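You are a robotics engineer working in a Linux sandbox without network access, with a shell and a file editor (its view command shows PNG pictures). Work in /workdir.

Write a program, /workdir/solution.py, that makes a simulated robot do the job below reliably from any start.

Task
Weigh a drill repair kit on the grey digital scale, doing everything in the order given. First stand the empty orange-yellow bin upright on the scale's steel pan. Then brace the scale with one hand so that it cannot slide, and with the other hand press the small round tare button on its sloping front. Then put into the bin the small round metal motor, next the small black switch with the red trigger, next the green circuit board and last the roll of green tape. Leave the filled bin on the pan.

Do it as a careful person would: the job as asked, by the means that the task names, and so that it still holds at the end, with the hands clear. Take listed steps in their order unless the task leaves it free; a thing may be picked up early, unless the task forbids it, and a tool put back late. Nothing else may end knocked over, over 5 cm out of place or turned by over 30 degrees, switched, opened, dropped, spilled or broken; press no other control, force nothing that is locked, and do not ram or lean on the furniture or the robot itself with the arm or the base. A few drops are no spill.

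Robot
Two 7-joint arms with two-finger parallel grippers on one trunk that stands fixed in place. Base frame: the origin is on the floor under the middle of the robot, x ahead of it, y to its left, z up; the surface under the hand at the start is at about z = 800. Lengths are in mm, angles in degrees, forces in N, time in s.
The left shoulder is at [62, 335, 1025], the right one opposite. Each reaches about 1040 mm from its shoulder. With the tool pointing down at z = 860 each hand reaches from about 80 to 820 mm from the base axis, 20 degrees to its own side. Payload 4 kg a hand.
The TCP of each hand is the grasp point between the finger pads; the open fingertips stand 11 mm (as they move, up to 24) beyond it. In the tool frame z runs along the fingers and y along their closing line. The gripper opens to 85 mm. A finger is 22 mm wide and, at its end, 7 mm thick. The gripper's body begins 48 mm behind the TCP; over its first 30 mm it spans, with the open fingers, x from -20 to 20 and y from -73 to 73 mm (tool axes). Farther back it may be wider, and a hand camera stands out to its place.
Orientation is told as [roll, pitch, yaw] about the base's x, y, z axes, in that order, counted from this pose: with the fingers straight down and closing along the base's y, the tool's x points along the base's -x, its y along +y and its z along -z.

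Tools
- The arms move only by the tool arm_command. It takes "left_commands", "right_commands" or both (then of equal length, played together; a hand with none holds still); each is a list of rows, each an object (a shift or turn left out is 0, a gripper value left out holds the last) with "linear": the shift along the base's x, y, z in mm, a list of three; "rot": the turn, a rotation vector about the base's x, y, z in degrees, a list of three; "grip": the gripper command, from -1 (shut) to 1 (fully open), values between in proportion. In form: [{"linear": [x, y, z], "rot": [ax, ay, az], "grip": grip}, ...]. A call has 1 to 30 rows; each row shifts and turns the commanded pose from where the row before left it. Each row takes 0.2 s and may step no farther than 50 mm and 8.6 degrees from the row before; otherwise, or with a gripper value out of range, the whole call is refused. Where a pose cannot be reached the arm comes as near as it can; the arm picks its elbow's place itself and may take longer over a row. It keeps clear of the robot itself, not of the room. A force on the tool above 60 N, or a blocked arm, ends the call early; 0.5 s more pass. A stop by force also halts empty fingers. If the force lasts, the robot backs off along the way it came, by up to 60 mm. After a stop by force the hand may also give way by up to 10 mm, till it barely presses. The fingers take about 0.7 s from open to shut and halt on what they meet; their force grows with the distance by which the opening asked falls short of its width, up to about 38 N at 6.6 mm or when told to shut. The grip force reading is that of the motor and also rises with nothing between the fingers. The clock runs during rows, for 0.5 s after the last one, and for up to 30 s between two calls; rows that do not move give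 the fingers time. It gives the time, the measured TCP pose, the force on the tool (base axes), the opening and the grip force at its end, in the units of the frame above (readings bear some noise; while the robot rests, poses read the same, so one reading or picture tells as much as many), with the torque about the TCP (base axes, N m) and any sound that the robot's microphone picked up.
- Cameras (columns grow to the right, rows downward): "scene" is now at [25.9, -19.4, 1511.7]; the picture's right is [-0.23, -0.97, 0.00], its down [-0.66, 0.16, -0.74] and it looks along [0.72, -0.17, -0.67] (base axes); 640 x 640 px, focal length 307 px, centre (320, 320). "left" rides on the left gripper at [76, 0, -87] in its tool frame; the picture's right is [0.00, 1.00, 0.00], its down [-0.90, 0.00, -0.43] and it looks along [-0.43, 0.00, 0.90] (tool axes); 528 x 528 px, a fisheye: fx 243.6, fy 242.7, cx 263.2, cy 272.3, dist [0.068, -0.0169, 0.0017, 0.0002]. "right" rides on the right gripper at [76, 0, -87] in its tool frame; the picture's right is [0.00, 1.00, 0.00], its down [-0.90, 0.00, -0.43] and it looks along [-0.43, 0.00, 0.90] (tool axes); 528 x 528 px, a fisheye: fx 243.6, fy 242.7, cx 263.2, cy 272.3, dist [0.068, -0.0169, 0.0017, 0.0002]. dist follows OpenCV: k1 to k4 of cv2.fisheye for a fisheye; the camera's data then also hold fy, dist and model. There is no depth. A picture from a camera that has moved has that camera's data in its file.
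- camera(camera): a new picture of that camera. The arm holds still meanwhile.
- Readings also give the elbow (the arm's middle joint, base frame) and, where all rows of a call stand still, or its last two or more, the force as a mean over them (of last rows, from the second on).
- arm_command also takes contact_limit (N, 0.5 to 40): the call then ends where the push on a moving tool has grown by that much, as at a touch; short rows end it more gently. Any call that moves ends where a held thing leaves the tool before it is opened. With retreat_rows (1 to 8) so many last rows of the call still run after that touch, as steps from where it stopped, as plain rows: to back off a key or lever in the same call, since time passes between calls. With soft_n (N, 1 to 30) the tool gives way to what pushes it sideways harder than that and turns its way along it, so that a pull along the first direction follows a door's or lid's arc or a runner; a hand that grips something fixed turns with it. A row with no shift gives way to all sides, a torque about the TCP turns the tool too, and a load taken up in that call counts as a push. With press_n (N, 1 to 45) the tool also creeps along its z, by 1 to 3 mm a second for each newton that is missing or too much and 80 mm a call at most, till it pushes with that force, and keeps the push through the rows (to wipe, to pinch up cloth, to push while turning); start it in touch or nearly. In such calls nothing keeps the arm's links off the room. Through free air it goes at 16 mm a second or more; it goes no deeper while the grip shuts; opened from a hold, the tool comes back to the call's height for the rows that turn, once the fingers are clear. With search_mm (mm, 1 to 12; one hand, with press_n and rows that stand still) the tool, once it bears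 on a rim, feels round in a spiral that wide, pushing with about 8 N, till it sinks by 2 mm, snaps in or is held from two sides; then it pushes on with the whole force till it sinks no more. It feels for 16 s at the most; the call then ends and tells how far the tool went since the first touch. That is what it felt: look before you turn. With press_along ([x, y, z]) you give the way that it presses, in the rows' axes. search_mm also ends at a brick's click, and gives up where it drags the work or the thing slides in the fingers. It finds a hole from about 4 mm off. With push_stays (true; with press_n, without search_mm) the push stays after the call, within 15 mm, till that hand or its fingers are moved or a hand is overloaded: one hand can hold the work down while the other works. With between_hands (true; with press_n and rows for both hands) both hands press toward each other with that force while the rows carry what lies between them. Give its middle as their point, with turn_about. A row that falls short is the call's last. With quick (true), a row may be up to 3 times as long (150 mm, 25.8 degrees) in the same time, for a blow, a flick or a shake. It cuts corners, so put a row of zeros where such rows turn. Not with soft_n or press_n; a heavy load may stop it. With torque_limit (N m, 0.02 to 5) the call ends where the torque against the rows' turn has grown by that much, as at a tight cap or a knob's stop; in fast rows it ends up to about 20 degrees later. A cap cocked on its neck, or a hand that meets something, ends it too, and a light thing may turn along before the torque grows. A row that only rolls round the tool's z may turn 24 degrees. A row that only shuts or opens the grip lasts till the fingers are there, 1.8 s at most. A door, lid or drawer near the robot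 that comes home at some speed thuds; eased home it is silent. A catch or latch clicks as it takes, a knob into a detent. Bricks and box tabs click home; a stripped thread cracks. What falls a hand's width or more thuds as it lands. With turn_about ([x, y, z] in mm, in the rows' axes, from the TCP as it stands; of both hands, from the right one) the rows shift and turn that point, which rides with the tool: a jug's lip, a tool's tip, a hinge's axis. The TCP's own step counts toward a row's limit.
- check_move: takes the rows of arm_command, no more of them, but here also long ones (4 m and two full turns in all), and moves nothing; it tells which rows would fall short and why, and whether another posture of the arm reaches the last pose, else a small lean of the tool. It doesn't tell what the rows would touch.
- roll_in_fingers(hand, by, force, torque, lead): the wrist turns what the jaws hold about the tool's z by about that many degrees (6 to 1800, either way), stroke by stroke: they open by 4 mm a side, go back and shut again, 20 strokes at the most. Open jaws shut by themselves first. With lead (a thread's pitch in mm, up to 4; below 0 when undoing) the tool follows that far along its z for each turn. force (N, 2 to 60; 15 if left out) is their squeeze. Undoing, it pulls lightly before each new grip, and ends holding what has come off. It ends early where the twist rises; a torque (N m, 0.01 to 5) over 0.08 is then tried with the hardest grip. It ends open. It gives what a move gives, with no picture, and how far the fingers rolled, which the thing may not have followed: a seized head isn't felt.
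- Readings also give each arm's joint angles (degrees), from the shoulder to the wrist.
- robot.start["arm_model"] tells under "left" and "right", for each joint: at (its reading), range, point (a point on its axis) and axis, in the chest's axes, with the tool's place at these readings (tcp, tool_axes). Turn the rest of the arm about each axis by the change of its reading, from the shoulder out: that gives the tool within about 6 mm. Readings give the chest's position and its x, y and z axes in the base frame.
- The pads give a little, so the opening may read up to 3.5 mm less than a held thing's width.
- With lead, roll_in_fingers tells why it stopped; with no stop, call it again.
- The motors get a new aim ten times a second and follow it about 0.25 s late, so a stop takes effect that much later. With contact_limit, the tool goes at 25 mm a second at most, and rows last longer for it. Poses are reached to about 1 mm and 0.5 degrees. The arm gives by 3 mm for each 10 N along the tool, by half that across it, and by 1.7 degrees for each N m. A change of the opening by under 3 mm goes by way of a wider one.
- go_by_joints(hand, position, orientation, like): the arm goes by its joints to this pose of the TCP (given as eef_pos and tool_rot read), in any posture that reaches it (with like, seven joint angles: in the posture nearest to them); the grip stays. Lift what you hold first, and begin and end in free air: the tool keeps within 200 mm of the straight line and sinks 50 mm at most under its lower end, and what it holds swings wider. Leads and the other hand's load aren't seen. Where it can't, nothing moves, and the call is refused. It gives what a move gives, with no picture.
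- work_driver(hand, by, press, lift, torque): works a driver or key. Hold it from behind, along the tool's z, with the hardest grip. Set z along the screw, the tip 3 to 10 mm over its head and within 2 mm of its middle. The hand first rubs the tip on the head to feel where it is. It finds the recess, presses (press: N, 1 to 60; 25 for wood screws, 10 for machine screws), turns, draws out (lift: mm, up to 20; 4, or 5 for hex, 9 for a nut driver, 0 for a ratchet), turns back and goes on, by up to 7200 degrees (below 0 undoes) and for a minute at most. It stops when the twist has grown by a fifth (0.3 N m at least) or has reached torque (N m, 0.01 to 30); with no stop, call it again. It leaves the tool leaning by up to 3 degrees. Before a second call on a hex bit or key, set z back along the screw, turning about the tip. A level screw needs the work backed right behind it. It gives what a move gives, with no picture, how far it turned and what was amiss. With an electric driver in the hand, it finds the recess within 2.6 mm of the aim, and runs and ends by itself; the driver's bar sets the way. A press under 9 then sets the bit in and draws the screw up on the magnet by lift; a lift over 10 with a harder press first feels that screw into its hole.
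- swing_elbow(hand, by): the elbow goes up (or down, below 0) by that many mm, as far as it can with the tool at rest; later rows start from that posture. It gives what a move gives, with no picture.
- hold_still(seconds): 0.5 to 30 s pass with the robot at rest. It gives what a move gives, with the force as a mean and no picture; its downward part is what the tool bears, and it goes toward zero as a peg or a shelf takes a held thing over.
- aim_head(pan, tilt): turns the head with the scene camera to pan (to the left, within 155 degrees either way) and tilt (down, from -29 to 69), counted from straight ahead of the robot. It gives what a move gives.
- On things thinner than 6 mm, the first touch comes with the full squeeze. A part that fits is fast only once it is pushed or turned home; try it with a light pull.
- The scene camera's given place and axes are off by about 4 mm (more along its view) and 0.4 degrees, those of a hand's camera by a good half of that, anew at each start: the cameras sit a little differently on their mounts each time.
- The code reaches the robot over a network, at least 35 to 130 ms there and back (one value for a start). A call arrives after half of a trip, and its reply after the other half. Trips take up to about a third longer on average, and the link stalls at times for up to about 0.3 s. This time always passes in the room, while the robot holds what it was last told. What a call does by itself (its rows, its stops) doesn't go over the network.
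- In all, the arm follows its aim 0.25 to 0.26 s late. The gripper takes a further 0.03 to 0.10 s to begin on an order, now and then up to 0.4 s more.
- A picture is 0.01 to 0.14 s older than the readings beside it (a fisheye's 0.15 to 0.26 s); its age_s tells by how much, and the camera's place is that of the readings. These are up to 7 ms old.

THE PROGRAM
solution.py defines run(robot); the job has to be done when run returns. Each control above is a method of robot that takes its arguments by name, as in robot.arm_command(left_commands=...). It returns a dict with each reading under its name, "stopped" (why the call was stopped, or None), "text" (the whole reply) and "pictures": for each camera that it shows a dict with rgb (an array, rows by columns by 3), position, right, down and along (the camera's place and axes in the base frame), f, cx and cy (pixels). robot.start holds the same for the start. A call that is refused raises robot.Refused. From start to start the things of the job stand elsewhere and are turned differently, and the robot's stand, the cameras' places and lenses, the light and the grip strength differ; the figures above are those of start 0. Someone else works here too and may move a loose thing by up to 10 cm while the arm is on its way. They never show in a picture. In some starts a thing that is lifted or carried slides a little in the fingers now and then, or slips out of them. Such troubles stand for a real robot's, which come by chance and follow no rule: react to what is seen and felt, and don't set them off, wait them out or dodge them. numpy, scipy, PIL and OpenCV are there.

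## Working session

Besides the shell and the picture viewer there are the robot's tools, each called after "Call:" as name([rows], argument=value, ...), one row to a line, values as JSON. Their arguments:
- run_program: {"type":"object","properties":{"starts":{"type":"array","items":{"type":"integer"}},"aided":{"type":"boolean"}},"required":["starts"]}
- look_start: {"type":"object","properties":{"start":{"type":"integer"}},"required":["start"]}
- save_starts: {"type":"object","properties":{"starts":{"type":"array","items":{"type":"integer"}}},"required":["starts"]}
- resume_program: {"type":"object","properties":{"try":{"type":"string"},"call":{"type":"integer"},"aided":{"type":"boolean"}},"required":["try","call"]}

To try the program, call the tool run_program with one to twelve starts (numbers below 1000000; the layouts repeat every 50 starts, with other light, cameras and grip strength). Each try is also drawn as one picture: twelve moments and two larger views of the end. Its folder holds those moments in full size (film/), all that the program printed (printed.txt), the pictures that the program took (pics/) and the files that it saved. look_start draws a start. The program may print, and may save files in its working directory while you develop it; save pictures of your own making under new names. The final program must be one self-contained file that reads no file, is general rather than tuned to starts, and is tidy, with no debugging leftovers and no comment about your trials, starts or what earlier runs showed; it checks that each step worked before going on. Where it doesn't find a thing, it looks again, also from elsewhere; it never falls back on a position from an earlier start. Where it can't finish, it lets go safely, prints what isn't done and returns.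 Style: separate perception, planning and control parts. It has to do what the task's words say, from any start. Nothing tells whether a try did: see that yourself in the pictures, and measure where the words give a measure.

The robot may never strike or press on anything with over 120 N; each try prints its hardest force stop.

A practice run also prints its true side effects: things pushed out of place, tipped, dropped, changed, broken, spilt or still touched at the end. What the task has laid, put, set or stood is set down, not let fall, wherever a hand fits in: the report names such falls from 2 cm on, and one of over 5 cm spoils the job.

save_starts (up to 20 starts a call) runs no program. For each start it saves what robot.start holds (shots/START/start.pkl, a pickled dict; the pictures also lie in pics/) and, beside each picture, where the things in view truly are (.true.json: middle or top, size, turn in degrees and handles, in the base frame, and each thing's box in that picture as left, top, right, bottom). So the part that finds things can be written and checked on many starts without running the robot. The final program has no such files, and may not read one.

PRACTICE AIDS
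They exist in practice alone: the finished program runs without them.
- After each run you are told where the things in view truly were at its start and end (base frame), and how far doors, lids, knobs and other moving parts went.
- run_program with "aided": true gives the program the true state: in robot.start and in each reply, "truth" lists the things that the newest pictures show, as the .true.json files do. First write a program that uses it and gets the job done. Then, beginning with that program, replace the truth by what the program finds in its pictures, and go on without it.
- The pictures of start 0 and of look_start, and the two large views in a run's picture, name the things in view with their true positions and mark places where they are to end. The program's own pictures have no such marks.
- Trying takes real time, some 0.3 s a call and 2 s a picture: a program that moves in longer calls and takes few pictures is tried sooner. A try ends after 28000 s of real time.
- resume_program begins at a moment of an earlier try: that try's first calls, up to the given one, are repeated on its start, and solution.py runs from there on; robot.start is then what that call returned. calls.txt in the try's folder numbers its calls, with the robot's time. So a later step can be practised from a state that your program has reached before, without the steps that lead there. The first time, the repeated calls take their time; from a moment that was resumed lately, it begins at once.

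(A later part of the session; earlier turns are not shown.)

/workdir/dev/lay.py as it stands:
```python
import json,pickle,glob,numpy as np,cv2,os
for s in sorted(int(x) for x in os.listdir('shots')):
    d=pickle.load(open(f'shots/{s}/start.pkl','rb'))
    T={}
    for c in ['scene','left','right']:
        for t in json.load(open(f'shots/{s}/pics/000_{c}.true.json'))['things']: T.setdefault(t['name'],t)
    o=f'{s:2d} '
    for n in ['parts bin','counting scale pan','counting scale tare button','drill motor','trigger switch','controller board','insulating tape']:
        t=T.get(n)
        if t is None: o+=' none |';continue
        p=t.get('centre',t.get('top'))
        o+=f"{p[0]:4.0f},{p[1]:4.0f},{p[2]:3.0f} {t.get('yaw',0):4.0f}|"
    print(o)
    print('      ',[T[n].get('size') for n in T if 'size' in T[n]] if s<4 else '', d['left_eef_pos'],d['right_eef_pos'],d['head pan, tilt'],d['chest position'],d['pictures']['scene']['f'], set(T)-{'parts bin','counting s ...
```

View /workdir/start0/pics/000_scene.png

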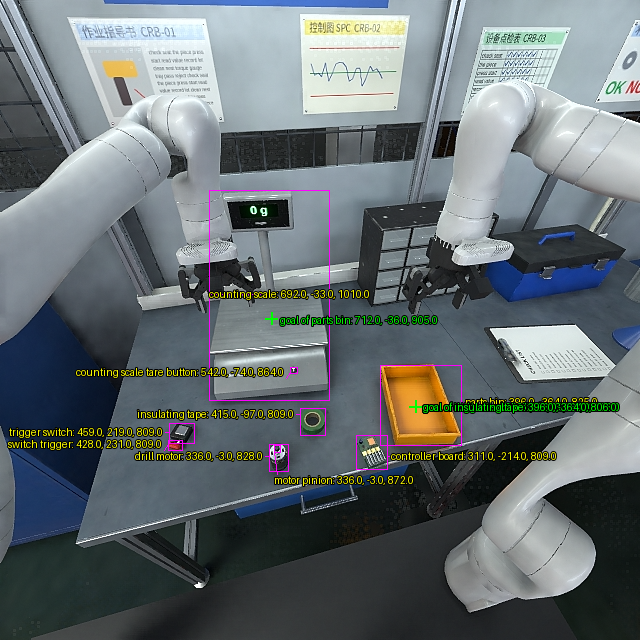

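```bash
cd /workdir && python3 dev/lay.py | grep -v '^  ' ; cat solution.py; ls runs/004_start0 runs/004_start0/pics; cat shots/0/pics/000_scene.true.json | head -c 2500
```

```text
 0  396,-364,825  -12| 712, -36,905  -97| 542, -74,864    0| 336,  -3,828   72| 459, 219,809  153| 311,-214,809    5| 415, -97,809   81|
 1  528,-331,825  -63| 911, 117,905  -84| 755,  40,864    0| 607, 451,828  116| 456, 332,809  -45| 488,-104,809  -66| 592,  43,809  142|
 2  565,-196,825 -173| 750, 268,905  -90| 586, 208,864    0| 454, 330,828  -58| 464, 394,809 -115| 408, -30,809   93| 521,  30,809  -28|
 3  368,-318,825   51| 616, 262,905  -86| 457, 191,864    0| 310, 302,828   45| 308, 235,809  -35| 342,  33,809 -158| 298, 143,809 -163|
 4  728,-327,825  164| 900, 125,905  -90| 736,  65,864    0| 536, 247,828 -106| 601, 331,809  -17| 490,-261,809  144| 488, 106,809   22|
 5  373,-169,825   68| 750, 317,905  -90| 586, 257,864    0| 511, 423,828  102| 308, 187,809    7| 475, 235,809  -72| 395, 440,809  148|
 6  598,-298,825   90| 744, 273,905  -95| 576, 226,864    0| 400, 210,828  178| 550,  57,809  173| 462,  31,809 -165| 331,  54,809   -3|
 7  574,-264,825   44| 700,  74,905  -90| 536,  14,864    0| 404, 320,828 -163| 250, 174,809  143| 359,-311,809   -2| 400,-135,809  -98|
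 8  621,-286,825   94| 950, 187,905  -90| 786, 127,864    0| 500, 196,828    6| 709, 331,809  -86| 690,-101,809   88| 693,  85,809 -113|
 9  315,-254,825   16| 743,  42,905  -87| 583, -26,864    0| 248, 146,829 -129| 367, 162,809   17| 432,  60,809   91| 256, -68,810 -169|
10  421,-169,825  149| 801,-112,905 -100| 629,-141,864    0| 423, 235,828  138| 535,  28,809  106| 352,  97,809  -76| 447, 112,809  -44|
11  643,-381,825  126| 850,  78,905  -90| none | 513, 256,828  -52| 496, 105,809  179| 658,-156,809  -53| 436,  17,809 -113|
12  425,-332,825   75| 750, 102,905  -90| 586,  42,864    0| 407,  66,828  149| 450, 239,809    9| 319, -85,809   84| 462,-114,809 -108|
13  620,-407,825 -131| 796,  48,905  -93| 630,  -4,864    0| 550, 274,828 -149| 355, 122,809   97| 369,-278,809  -97| 472,-108,809  169|
14  739, -65,825  -56| 920, 431,905  -83| 765, 351,864    0| 575, 584,828  107| 502, 610,809 -122| 556, 183,809  126| 622, 347,809    2|
15  532,-433,825   48| 886, 126,905  -88| 725,  59,864    0| 611, 285,828  110| 427,  27,809  126| 624, -92,809   -1| 600,  92,809  162|
16  642,-265,825  167| 795,  53,905  -95| 627,   8,864    0| 411, 209,828  -47| 535, 214,809   39| 358,-267,809  -49| 520,  75,809  -39|
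17  646,-254,825  -34| 791, 155,905  -97| 621, 116,864    0| 504, 244,828  109| 493,  28,809  160| 432, -81,809 -167| 413, 287,809   -1|
18  497,-344,825    5| 824,  66,905  -84| none | 318, 192,828 -179| 291, 381,809  -86| 578,-169,809   94| 477, 155,809  -77|
19  410,-325,825 -153| 610,  63,905  -90| 446,   4,864    0| 509, 447,828   66| 341, 419,809  -48| 358,   9,809  166| 331, 108,809   73|
20  347,-268,825  -57| 647, 264,905  -86| 489, 192,864    0| 276, 342,828  -20| 365,   2,809 -144| 275, -26,809   45| 516, -53,809  133|
21  652,-304,825  174| 866, 252,905 -104| 693, 232,864    0| 530, 326,828  119| 383, 221,809  173| 536,  87,809   46| 361,  91,810  116|
22  695,-345,825   -5| 832, 206,905 -104| 659, 187,864    0| 482, 448,828   22| 465,  56,809 -171| 586,-176,809 -160| 544, 170,809 -178|
23  472,-466,825  153| 700, -49,905  -90| 536,-109,864    0| 385,  83,828  -35| 442,-108,809   40| 256,-392,809 -158| 461,-280,809   80|
24  975,-137,825   45| 839, 152,905  -45| 765,  -6,864    0| 577, 181,828 -171| 418, -26,809  111| 716,-179,809    3| 587,-195,809 -100|
25  588,-530,825  -70| 644,  63,905  -98| 474,  26,864    0| 262, 186,828   60| 411,-176,809   80| 263,-438,809  -84| 533,-173,809   37|
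26  506,-288,825  118| 674, 206,905 -105| 501, 190,864    0| 307, 250,828 -112| 388, 167,809 -173| 401, -90,809   78| 260, 119,810 -165|
27  821,-305,825  121| 900,  75,905  -90| 736,  15,864    0| 644, 329,828  -25| 659, 160,809 -168| 575, -70,809   14| 617,  46,809   96|
28  680,-389,825  -13| 816, -57,905  -92| 651,-112,864    0| 400, 333,828  -70| 398,-178,809   -6| 499,-447,809   24| 447, -96,809   69|
29  642,-370,825   96| 771,  50,905  -90| 607, -10,864    0| 304, 287,828 -156| 359, 115,809 -151| 460,-189,809  156| 474,  31,809 -138|
30  659,-409,825 -154| 750, -58,905  -90| 586,-118,864    0| 621, 215,828  -21| 519, 123,809   -4| 335,-292,809   20| 421,-137,809 -127|
31  461,-306,825  -51| 825,  62,905  -98| 654,  27,864    0| 425, 353,828   77| 390,  88,809  -90| 474,  69,809  -67| 486, 190,809  -13|
32  527,-465,825   50| 774, -14,905  -95| 606, -59,864    0| 484, 324,828   91| 268,   9,809   44| 344,-346,809 -122| 477,-142,809  157|
33  528,-314,825 -107| 934,  30,905  -85| 776, -43,864    0| 687, 299,828 -141| 459,  13,809 -102| 648,-148,809 -169| 631,  77,809   91|
34  525,-366,825  113| 739, -42,905  -99| 568, -77,864    0| 352, 331,828   -9| 246, 335,809 -156| 358,-139,809   34| 357, 223,809   -3|
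35  592,-393,825  169| 700, 102,905  -90| 536,  42,864    0| 366, 158,828  160| 393, 232,809 -163| 350,-126,809  149| 402,  35,809 -164|
36  672,-356,825  -60| 858,  62,905  -94| 691,  14,864    0| 414, 194,828 -177| 480, 321,809  121| 502,-354,809  156| 420, -50,809   62|
37  658,-401,825 -130| 853,  22,905  -88| 691, -43,864    0| 436, 415,828   51| 577, 312,809 -155| 524,-210,809   95| 571, 167,809  113|
38  451,-237,825   54| 800, 185,905  -90| 636, 125,864    0| 679, 389,828 -107| 448, 363,809 -111| 430,  81,809   95| 536, -24,809   87|
39  506,-274,825    7| 750, 217,905  -90| 586, 157,864    0| 473, 189,828   93| 335, 349,809  151| 300,-179,809  -82| 407,  -6,809 -123|
40  609,-326,825  165| 732, 162,905  -95| 564, 117,864    0| 453, 266,828   71| 457, 419,809  -71| 254, 186,809  128| 367,-140,809  -80|
41  973, -26,825  -60| 795, 236,905  -45| 722,  78,864    0| 445,  20,828  -41| 513,  46,809  -63| 707,-128,809   -1| 639,  37,809  -57|
42  489,-295,825  -63| 738,  94,905  -87| 578,  25,864    0| 443, 152,828  -19| 471, 285,809  -98| 370, -80,809 -167| 437,  44,809    1|
43  557,-330,825  -45| 867,  77,905  -96| 698,  33,864    0| 600, 347,828  110| 371, 136,809  166| 371,-224,809  -29| 514, -83,809 -151|
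44  595,-180,825  167| 700, 125,905  -90| 536,  65,864    0| 322, 247,828 -179| 444, 163,809 -127| 369,-143,809 -164| 412,   4,809  -30|
45  536,-212,825   21| 760, 334,905  -84| 603, 258,864    0| 294, 398,829 -114| 457, 251,809  -48| 438, 152,809 -102| 452, 337,809 -113|
46  964, -85,825  -52| 711, 279,905  -45| 638, 121,864    0| 346, 101,828   26| 417, 139,809   35| 656,-115,809   87| 562,  11,809  168|
47  545,-397,825 -101| 630, 176,905 -104| 457, 157,864    0| 336, 193,828   58| 285, 115,809    5| 464,-144,809   76| 327, -11,809   -7|
48  553,-242,825   99| 758, 166,905 -104| 585, 148,864    0| 561, 437,828   62| 427, 400,809 -128| 377,-295,809   17| 458, 116,809   56|
49  431,-257,825  -88| 656, 150,905  -90| 492,  90,864    0| 278, 395,828   27| 371, 290,809 -153| 411, -75,809  -47| 311,  84,809  160|
import numpy as np, cv2, time, pickle
from scipy.spatial.transform import Rotation as Rot
R0 = np.diag([-1.0, 1.0, -1.0])
def toolR(heading, tilt):
    h, t = np.radians([heading, tilt])
    f = np.array([np.cos(h), np.sin(h), 0.0]); up = np.array([0, 0, 1.0])
    x = f*np.cos(t) + up*np.sin(t); z = f*np.sin(t) - up*np.cos(t)
    return np.column_stack([x, np.cross(z, x), z])
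def rpy(R): return [float(v) for v in Rot.from_matrix(R @ R0.T).as_euler('xyz', degrees=True)]
class B:
    def __init__(s, robot): s.r = robot; s.st = robot.start
    def pose(s, h): return np.array(s.st[h+'_eef_pos']), Rot.from_euler('xyz', s.st[h+'_tool_rot'], degrees=True).as_matrix() @ R0
    def log(s, h, tag=''):
        st = s.st
        print(tag, h, 't', st['clock'], st[h+'_eef_pos'], st[h+'_tool_rot'], 'F', st[h+'_ft_force'], 'T', st[h+'_torque'], 'op', st[h+'_opening'], st[h+'_grip_force'], 'q', st[h+'_joint angles'], 'stop', st['stopped'], list(st.get('pictures') or []))
    def rows(s, h, p, R=None, step=40, grip=None):
        p0, Ra = s.pose(h); d = np.array(p, float) - p0
        rv = np.zeros(3) if R is None else Rot.from_matrix(R @ Ra.T).as_rotvec(degrees=True)
        n = int(max(1, np.ceil(np.linalg.norm(d)/step), np.ceil(np.linalg.norm(rv)/8)))
        row = {'linear': (d/n).tolist(), 'rot': (rv/n).tolist()}
        if grip is not None: row['grip'] = grip
        return [row]*n
    def move(s, h, p, R=None, step=40, grip=None, **kw):
        rows = s.rows(h, p, R, step, grip)
        for i in range(0, len(rows), 30):
            s.st = s.r.arm_command(**{h+'_commands': rows[i:i+30]}, **kw)
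        s.log(h, 'move')
    def grip(s, h, g):
        s.st = s.r.arm_command(**{h+'_commands': [{'grip': g}]}); s.log(h, 'grip')
    def joints(s, h, p, R, like=None):
        kw = {} if like is None else {'like': like}
        s.st = s.r.go_by_joints(hand=h, position=[float(v) for v in p], orientation=rpy(R), **kw); s.log(h, 'joints')
    def look(s, c):
        r = s.r.camera(camera=c); return r
    def campose(s, target, dist, heading, tilt):
        R = toolR(heading, tilt)
        d = R @ np.array([-0.26, 0, 0.966])
        return np.array(target) - dist*d - R @ np.array([76, 0, -87.]), R
def run(robot):
    b = B(robot)
    def hold(h,t=1.0):
        b.st = robot.hold_still(seconds=t); b.log(h,'hold')
    def tr(n):
        r=b.look('left'); print([{k:v for k,v in t.items() if k in('name','centre','yaw','tilt','now')} for t in r['truth'] if any(k in t['name'] for k in n)])
    def fr(yaw):
        a=np.radians(yaw); return np.array([np.cos(a),np.sin(a),0]), np.array([-np.sin(a),np.cos(a),0])
    up=np.array([0,0,1.])
    b.joints('left', [400, 330, 1100], toolR(0, 20), [0, 10, 0, 80, 0, 80, 0])
    b.joints('right', [400, -350, 1100], toolR(0, 20), [0, 10, 0, 80, 0, 80, 0])
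    # gripper outline
    b.move('right', [430,-200,1000], toolR(90,0), grip=50/42.5-1)
    b.move('left', [430,10,1020], toolR(-90,75)); b.look('left'); b.log('right')
    b.grip('right',-1); b.look('left'); b.grip('right',50/42.5-1)
    b.move('right', [430,-200,1000], toolR(0,0)); b.look('left'); b.log('right')
    b.move('left', [450,250,1100], toolR(-20,20))
    b.joints('left', [400, 330, 1100], toolR(0, 20), [0, 10, 0, 80, 0, 80, 0])
    for h,name,c,hd,tl,w,z in (('left','motor',[336,-3],-50,20,38,30),('left','switch',[459,219],-27,20,42,3),('right','board',[311-17,-214-1.5],5,0,46,3),('right','tape',[415,-97],35,15,62,3)):
        R=toolR(hd,tl); zz=R[:,2]; ext=11+13*np.sqrt(1-(w/85)**2)
        tip=np.array([*c,800+z+11*np.sin(np.radians(tl))]); g=tip-zz*ext
        if h=='right' and name=='board': b.move('left',[400,330,1100],toolR(0,20))
        b.move(h,g+up*120,R,grip=min(1,(w+20)/42.5-1)); b.move(h,g,R,step=20); b.grip(h,-1); b.look(h)
        b.move(h,g+up*30,R,step=15); hold(h,2); r=b.look(h); print([{k:v for k,v in t.items() if k in('name','centre','yaw','tilt','now')} for t in r['truth']])
        b.move(h,g-up*10,R,step=3,contact_limit=3); hold(h)
        b.grip(h,(w+8)/42.5-1); b.move(h,g+up*150,R)
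runs/004_start0:
calls.txt
film
film.png
pics
printed.txt
solution.py

runs/004_start0/pics:
000_left.json
000_left.png
000_right.json
000_right.png
000_scene.json
000_scene.png
005_scene.json
005_scene.png
006_left.json
006_left.png
007_right.json
007_right.png
011_left.json
011_left.png
014_left.json
014_left.png
018_left.json
018_left.png
020_left.json
020_left.png
024_right.json
024_right.png
027_right.json
027_right.png
031_right.json
031_right.png
033_right.json
033_right.png
037_right.json
037_right.png
039_right.json
039_right.png
043_left.json
043_left.png
045_left.json
045_left.png
049_left.json
049_left.png
052_left.json
052_left.png
055_left.json
055_left.png
056_scene.json
056_scene.png
{"time_s": 0.0, "things": [{"name": "parts bin", "centre": [396.0, -364.0, 825.0], "size": [200.0, 140.0, 50.0], "yaw": -12.0, "tilt": 0, "foot_top_z": [800.0, 850.0], "box": [380, 365, 461, 445]}, {"name": "counting scale pan", "top": [712.0, -36.0, 905.0], "size": [296.0, 220.0], "yaw": -97.0}, {"name": "counting scale", "centre": [692.0, -33.0, 1010.0], "size": [320.0, 360.0, 420.0], "yaw": -97.0, "tilt": 0, "foot_top_z": [800.0, 1220.0], "box": [209, 190, 329, 400]}, {"name": "counting scale tare button", "centre": [542.0, -74.0, 864.0], "handles": [[541.0, -74.0, 866.0]], "moves": "slides", "axis": [0.51, -0.07, -0.86], "now": -0.0, "shut_open": [0.0, 2.0], "box": [290, 367, 297, 373]}, {"name": "drill motor", "centre": [336.0, -3.0, 828.0], "size": [38.0, 38.0, 57.0], "yaw": 72.0, "tilt": 0, "foot_top_z": [800.0, 857.0], "box": [269, 444, 288, 471]}, {"name": "trigger switch", "centre": [459.0, 219.0, 809.0], "size": [34.0, 42.0, 18.0], "yaw": 153.0, "tilt": 0, "foot_top_z": [800.0, 818.0], "box": [169, 423, 194, 443]}, {"name": "controller board", "centre": [311.0, -214.0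, 809.0], "size": [70.0, 46.0, 18.0], "yaw": 5.0, "tilt": 0, "foot_top_z": [800.0, 818.0], "box": [356, 435, 387, 469]}, {"name": "insulating tape", "centre": [415.0, -97.0, 809.0], "size": [62.0, 62.0, 19.0], "yaw": 81.0, "tilt": 0, "foot_top_z": [800.0, 819.0], "box": [300, 408, 325, 435]}, {"name": "motor pinion", "centre": [336.0, -3.0, 872.0], "moves": "slides", "axis": [0.0, 0.0, -1.0], "now": 0.0, "shut_open": [0.0, 6.0], "box": [274, 445, 280, 452]}, {"name": "switch trigger", "centre": [428.0, 231.0, 809.0], "handles": [[423.0, 234.0, 809.0]], "moves": "slides", "axis": [0.89, -0.46, 0.0], "now": -0.0, "shut_open": [0.0, 7.0], "box": [168, 440, 182, 450]}]}
```

```bash
cd /workdir && python3 dev/lay.py | grep '^  ' | cut -c1-400 | sed 's/^ *//' | tail -46 | cut -c1-110; cat runs/005_start0/calls.txt | head -30; cat runs/004_start0/pics/011_left.json; df -h /workdir | tail -1; cat runs/005_start0/printed.txt | cut -c1-260 | head -40
```

```text
[410.1, 207.8, 1160.4] [318.1, -566.5, 1159.9] [1.1, 48.5] [-0.0, 0.1, 1024.6] 239.5 set()
[400.6, 367.2, 1183.8] [376.1, -6.5, 1102.3] [10.4, 45.6] [0.1, 0.1, 1024.9] 328.1 set()
[404.2, 219.2, 1144.4] [432.3, -157.0, 1114.4] [7.7, 42.3] [0.0, 0.2, 1024.9] 268.3 {'crib counter first drawe
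[437.0, 143.1, 1095.7] [418.2, -191.1, 1110.1] [-6.5, 47.8] [-0.1, -0.1, 1024.9] 240.2 {'top left small parts 
[416.0, 196.2, 1125.7] [437.4, -141.9, 1122.9] [-1.3, 34.0] [0.0, -0.1, 1024.9] 250.1 set()
[351.5, 133.7, 1168.2] [404.0, -219.5, 1097.3] [-7.0, 47.2] [-0.0, 0.3, 1024.5] 285.7 {'top left small parts c
[416.2, 196.0, 1112.4] [420.1, -186.7, 1118.5] [0.2, 48.5] [0.1, 0.1, 1024.8] 260.2 {'crib counter first drawe
[419.6, 188.0, 1128.5] [393.0, -238.8, 1109.7] [-6.3, 46.6] [0.0, 0.0, 1024.9] 288.8 {'crib counter first draw
[446.5, 109.5, 1104.3] [424.1, -177.4, 1135.1] [-6.0, 42.4] [0.1, -0.1, 1024.9] 241.4 {'crib counter first dra
[359.0, 112.1, 1175.6] [392.6, -239.4, 1172.9] [-5.7, 49.6] [0.2, 0.2, 1024.8] 274.3 set()
[343.9, 305.3, 1189.6] [389.9, -446.3, 1123.0] [21.6, 39.0] [-0.1, -0.0, 1024.9] 247.8 {'clipboard', 'funnel'}
[413.9, 201.0, 1090.5] [413.3, -201.5, 1118.1] [-7.2, 46.2] [-0.0, -0.3, 1024.7] 297.7 set()
[424.7, 176.2, 1103.5] [405.4, -217.4, 1104.0] [-0.5, 44.7] [0.2, 0.1, 1024.7] 318.5 {'crib counter first draw
[390.3, 243.4, 1143.1] [427.5, -169.6, 1138.5] [3.3, 47.0] [-0.0, 0.1, 1024.8] 281.4 {'crib counter first draw
[427.8, 168.3, 1126.0] [407.6, -212.9, 1112.7] [3.7, 46.9] [0.0, 0.0, 1024.7] 244.8 {'crib counter first drawe
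[338.1, 164.8, 1194.5] [354.5, -125.8, 1160.6] [-0.8, 42.2] [0.1, -0.0, 1024.8] 241.3 set()
[417.0, 193.4, 1148.3] [361.3, -105.3, 1172.4] [5.4, 47.6] [-0.1, 0.1, 1024.7] 312.5 set()
[412.0, 204.1, 1149.4] [453.7, -75.2, 1126.5] [6.9, 48.1] [0.1, -0.1, 1024.9] 295.2 {'crib counter first drawe
[338.5, 164.0, 1188.3] [327.0, -551.5, 1108.9] [6.0, 46.5] [-0.0, 0.0, 1024.7] 276.2 {'clipboard'}
[540.6, 55.4, 1066.1] [449.0, -437.9, 1114.2] [-17.9, 43.4] [0.1, 0.2, 1024.9] 301.8 {'crib counter first draw
[421.5, 184.5, 1109.1] [414.2, -199.9, 1117.8] [8.7, 44.9] [0.1, -0.0, 1024.7] 259.4 set()
[459.7, 11.6, 1167.8] [388.1, -380.5, 1174.9] [-8.0, 47.2] [-0.0, -0.0, 1024.7] 311.0 set()
[421.3, 184.3, 1099.6] [441.5, -128.2, 1126.9] [6.9, 48.1] [0.3, 0.0, 1024.8] 238.7 {'crib counter first drawe
[354.3, 126.5, 1193.2] [312.1, -569.8, 1094.0] [-1.0, 39.0] [0.0, 0.0, 1024.9] 315.1 set()
[541.6, 44.2, 1098.9] [433.2, -327.9, 1099.5] [-0.3, 44.2] [-0.1, -0.1, 1025.0] 250.5 {'crib counter first dra
[361.9, 102.5, 1156.5] [395.1, -235.5, 1149.6] [-1.7, 43.8] [-0.1, -0.1, 1024.9] 301.6 set()
[454.1, 72.0, 1066.0] [442.8, -315.5, 1111.1] [-11.0, 39.9] [-0.0, -0.1, 1024.8] 292.8 {'crib counter first dr
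[412.0, 204.7, 1098.9] [439.3, -135.6, 1112.2] [-1.9, 46.7] [-0.1, 0.1, 1025.0] 326.0 {'crib counter first dra
[444.9, 116.2, 1136.2] [369.3, -274.6, 1195.6] [-11.9, 48.9] [0.1, -0.1, 1025.0] 303.3 set()
[358.0, 115.1, 1178.6] [334.4, -172.1, 1178.6] [-8.8, 42.4] [0.0, -0.0, 1025.0] 300.9 set()
[338.6, 163.4, 1174.0] [408.5, -211.3, 1126.1] [-0.4, 45.9] [-0.2, -0.1, 1024.8] 304.7 {'crib counter first dr
[416.4, 195.4, 1124.4] [418.2, -191.2, 1101.8] [-2.8, 44.7] [0.0, -0.0, 1024.8] 284.3 {'crib counter first dra
[364.3, 93.9, 1174.3] [295.2, -589.5, 1195.8] [-7.3, 40.5] [0.1, -0.0, 1024.9] 249.8 set()
[355.1, 123.9, 1174.9] [429.6, -164.5, 1095.2] [-2.6, 47.5] [0.0, 0.2, 1024.8] 239.6 {'crib counter first draw
[432.0, 329.6, 1132.2] [450.8, -90.9, 1122.7] [0.3, 45.9] [-0.0, -0.2, 1024.7] 284.9 {'crib counter first draw
[413.7, 201.0, 1151.8] [349.7, -138.6, 1171.8] [4.7, 44.9] [0.1, 0.1, 1024.8] 327.9 set()
[394.4, 236.6, 1183.6] [425.1, -175.6, 1141.8] [3.3, 45.9] [0.1, -0.3, 1024.9] 263.7 set()
[404.3, 218.9, 1161.1] [346.7, -145.3, 1162.2] [17.0, 43.9] [0.0, 0.1, 1024.7] 296.0 set()
[424.2, 177.4, 1125.7] [414.0, -200.6, 1088.4] [-2.0, 43.4] [-0.0, 0.0, 1024.9] 284.2 {'crib counter first dra
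[415.4, 196.9, 1151.7] [406.8, -214.1, 1090.1] [-4.0, 42.4] [-0.1, -0.1, 1024.7] 298.2 set()
[343.3, 154.0, 1194.2] [441.9, -127.1, 1125.3] [7.1, 47.4] [0.0, 0.2, 1024.8] 244.8 {'crib counter first drawe
[328.5, 321.6, 1189.6] [376.2, -12.7, 1066.2] [13.9, 48.5] [0.0, 0.1, 1024.8] 313.5 {'crib counter first drawe
[326.2, 187.2, 1190.6] [354.9, -123.5, 1174.8] [12.2, 46.7] [-0.0, 0.2, 1024.9] 303.9 set()
[436.4, 144.3, 1087.5] [408.0, -211.9, 1111.4] [3.4, 45.8] [0.2, -0.1, 1024.6] 301.2 {'crib counter first draw
[455.4, 296.6, 1090.9] [445.3, -114.1, 1093.0] [6.3, 49.1] [0.0, 0.0, 1024.8] 259.0 {'crib counter first drawe
[435.3, 325.7, 1094.8] [447.2, -106.9, 1127.7] [4.7, 46.0] [-0.0, 0.1, 1024.7] 296.5 {'crib counter first draw
1 7.7 s go_by_joints
2 15.1 s go_by_joints
3 16.6 s arm_command
4 18.4 s hold_still
5 25.2 s arm_command
6 26.4 s arm_command
7 26.4 s camera
8 27.8 s arm_command
9 29.4 s hold_still
10 29.4 s camera
11 29.5 s camera
12 30.7 s arm_command
13 34.4 s arm_command
14 36.0 s hold_still
15 36.0 s camera
16 36.2 s camera
17 37.4 s arm_command
18 38.8 s arm_command
19 40.4 s hold_still
20 40.5 s camera
21 42.4 s arm_command
22 43.4 s arm_command
23 43.5 s camera
24 45.6 s arm_command
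25 45.7 s camera
26 48.6 s arm_command
27 49.8 s arm_command
28 49.8 s camera
29 51.6 s arm_command
30 53.2 s hold_still
{"position": [458.0, 219.5, 998.4], "right": [-0.2829, -0.9592, -0.0015], "down": [-0.9425, 0.2777, 0.186], "along": [-0.1779, 0.0541, -0.9825], "f": 243.6, "cx": 263.2, "cy": 272.3, "fy": 242.7, "dist": [0.068, -0.0169, 0.0017, 0.0002], "model": "fisheye", "age_s": 0.217}/dev/vda        252G  1.6G   80G   2% /
joints left t 7.7 [400.0, 329.5, 1100.1] [-0.3, 19.9, 179.8] F [0.9, 0.4, 0.3] T [-0.01, 0.0, 0.01] op 85.0 0.0 q [-23.4, -10.6, -18.4, 108.6, -5.3, 61.7, 6.6] stop None []
joints right t 15.1 [400.3, -349.7, 1099.9] [0.0, 19.9, -179.9] F [-0.2, 0.0, 0.3] T [-0.01, 0.01, -0.02] op 85.3 0.1 q [-26.7, -10.4, -17.0, 108.6, -7.1, 61.8, 11.8] stop None []
move right t 16.6 [381.2, -431.0, 919.8] [-0.2, 24.9, 167.8] F [-0.1, 0.3, 0.4] T [-0.01, -0.04, -0.02] op 34.1 0.0 q [-30.4, 1.7, -9.3, 139.5, -14.6, 14.8, 22.4] stop None []
hold right t 18.4 [381.2, -430.9, 919.7] [-0.1, 24.9, 167.8] F [0.0, 0.2, -0.5] T [0.0, -0.01, 0.02] op 34.1 0.1 q [-30.3, 1.6, -9.3, 139.5, -14.2, 14.6, 21.9] stop None []
move right t 25.2 [383.6, -430.9, 848.6] [0.1, 24.7, 168.1] F [0.8, 0.3, 0.0] T [0.0, 0.04, -0.01] op 34.1 0.0 q [-74.0, 50.2, -86.0, 144.9, 97.2, 53.3, -92.0] stop None []
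grip right t 26.4 [383.6, -431.0, 848.5] [0.1, 24.8, 168.1] F [0.1, 0.6, -0.3] T [0.03, 0.03, -0.01] op 2.9 32.9 q [-74.0, 50.1, -86.0, 144.9, 97.3, 53.3, -92.1] stop None []
move right t 27.8 [381.8, -430.7, 879.7] [0.3, 24.8, 168.1] F [0.3, 0.7, -1.2] T [-0.11, 0.02, 0.0] op 2.9 33.0 q [-79.6, 45.4, -92.8, 142.5, 87.0, 51.3, -83.7] stop None []
hold right t 29.4 [381.8, -430.9, 879.3] [-0.1, 24.8, 168.0] F [-0.8, -0.3, -0.3] T [-0.08, 0.02, 0.0] op 2.9 34.0 q [-80.0, 45.8, -92.9, 142.4, 87.1, 51.1, -83.4] stop None []
[{'name': 'parts bin', 'centre': [394.0, -364.0, 856.0], 'size': [200.0, 140.0, 50.0], 'yaw': -12.0, 'tilt': 0, 'foot_top_z': [831.0, 881.0]}]
move right t 30.7 [383.1, -430.7, 989.4] [0.0, 24.9, 168.1] F [0.3, -0.2, -0.7] T [-0.08, 0.07, -0.03] op 2.9 33.6 q [-92.9, 43.4, -117.0, 129.2, 61.0, 64.0, -61.4] stop None []
move right t 34.4 [702.7, -104.2, 990.4] [-0.1, 25.3, 173.0] F [-0.7, 0.1, -2.0] T [-0.09, 0.02, 0.01] op 2.9 33.1 q [-1.7, 53.7, -66.8, 65.4, 70.7, 76.2, -65.4] stop None []
hold right t 36.0 [702.6, -104.1, 990.3] [-0.1, 25.3, 173.0] F [-0.6, -0.6, -2.0] T [-0.07, 0.01, 0.02] op 2.9 32.9 q [-1.6, 53.7, -66.8, 65.3, 70.7, 76.2, -65.4] stop None []
[{'name': 'parts bin', 'centre': [710.0, -36.0, 967.0], 'size': [200.0, 140.0, 50.0], 'yaw': -7.0, 'tilt': 1, 'foot_top_z': [941.0, 993.0]}, {'name': 'second left small parts cabinet drawer', 'centre': [885.0, -455.0, 975.0], 'handles': [[802.0, -455.0, 990.0]
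move right t 37.4 [703.3, -103.1, 957.9] [0.1, 24.8, 173.1] F [0.2, -0.4, -1.5] T [-0.1, 0.01, 0.02] op 2.9 33.2 q [-1.6, 55.4, -64.9, 67.8, 71.6, 73.3, -67.5] stop None []
move right t 38.8 [704.2, -103.1, 953.2] [-0.1, 24.8, 173.0] F [0.5, 0.7, 0.4] T [0.04, -0.06, -0.03] op 2.9 33.2 q [-1.7, 55.6, -64.5, 68.2, 71.6, 72.6, -67.8] stop stopped in row 4 (right hand): the force on the tool changed by as much as was asked; the comm
clock: 38.8
left_eef_pos: [400.0, 329.8, 1100.0]
left_tool_rot: [0.1, 19.8, 179.9]
left_ft_force: [-0.6, -0.5, 0.4]
left_torque: [0.05, 0.01, 0.02]
left_opening: 85.0
left_grip_force: 0.2
left_joint angles: [-23.4, -10.6, -18.0, 108.6, -5.8, 61.8, 7.1]
left_elbow: [-12.3, 303.9, 1437.3]
right_eef_po
hold right t 40.4 [704.1, -103.1, 953.2] [-0.1, 24.9, 173.0] F [-0.5, 1.0, -0.1] T [0.04, -0.2, -0.02] op 2.9 33.5 q [-1.7, 55.6, -64.5, 68.2, 71.7, 72.6, -67.8] stop None []
[{'name': 'parts bin', 'centre': [711.0, -35.0, 930.0], 'size': [200.0, 140.0, 50.0], 'yaw': -7.0, 'tilt': 0, 'foot_top_z': [905.0, 955.0]}, {'name': 'second left small parts cabinet drawer', 'centre': [885.0, -455.0, 975.0], 'handles': [[802.0, -455.0, 990.0]
grip right t 42.4 [704.3, -102.2, 952.3] [0.0, 24.8, 173.0] F [-0.1, -0.1, -0.3] T [-0.01, 0.01, -0.01] op 30.0 0.0 q [-1.5, 55.7, -64.4, 68.1, 71.7, 72.5, -67.9] stop None []
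move right t 43.4 [703.3, -103.8, 1005.3] [0.0, 25.2, 173.0] F [-1.1, 0.5, -0.6] T [-0.03, -0.01, 0.01] op 30.0 0.0 q [-0.6, 52.2, -65.1, 63.2, 68.1, 76.8, -63.3] stop None []
[{'name': 'parts bin', 'centre': [711.0, -35.0, 930.0], 'size': [200.0, 140.0, 50.0], 'yaw': -7.0, 'tilt': 0, 'foot_top_z': [905.0, 955.0]}, {'name': 'second left small parts cabinet drawer', 'centre': [885.0, -455.0, 975.0], 'handles': [[802.0, -455.0, 990.0]
move right t 45.6 [449.2, -206.1, 999.5] [0.1, 30.3, -160.0] F [-1.1, 0.0, 0.2] T [0.03, 0.01, -0.02] op 0.1 30.4 q [-53.9, 36.6, -104.1, 123.9, 65.7, 53.0, -61.3] stop None []
[{'name': 'parts bin', 'centre': [711.0, -35.0, 930.0], 'size': [200.0, 140.0, 50.0], 'yaw': -7.0, 'tilt': 0, 'foot_top_z': [905.0, 955.0]}]
move left t 48.6 [526.3, 100.4, 978.9] [-0.1, 20.0, 148.1] F [-0.5, 0.0, -0.5] T [-0.01, 0.0, 0.05] op 0.1 28.7 q [1.7, 22.7, -31.9, 98.7, 16.4, 42.5, -7.8] stop None []
move left t 49.8 [550.0, 96.1, 895.1] [-0.1, 19.9, 148.0] F [0.6, 0.2, 0.3] T [0.01, -0.05, 0.01] op 0.1 28.7 q [6.3, 31.5, -25.7, 101.9, 22.5, 30.8, -11.9] stop None []
move left t 51.6 [550.1, 97.0, 883.4] [-0.1, 20.0, 148.1] F [-0.9, -0.1, 0.2] T [-0.05, 0.01, -0.03] op 0.1 28.2 q [7.0, 32.4, -24.6, 102.9, 23.2, 28.8, -12.6] stop stopped in row 6 (left hand): the force on the tool changed by as much as was asked; the comman
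clock: 51.6
left_eef_pos: [550.1, 97.0, 883.4]
left_tool_rot: [-0.1, 20.0, 148.1]
left_ft_force: [-0.9, -0.1, 0.2]
left_torque: [-0.05, 0.01, -0.03]
```

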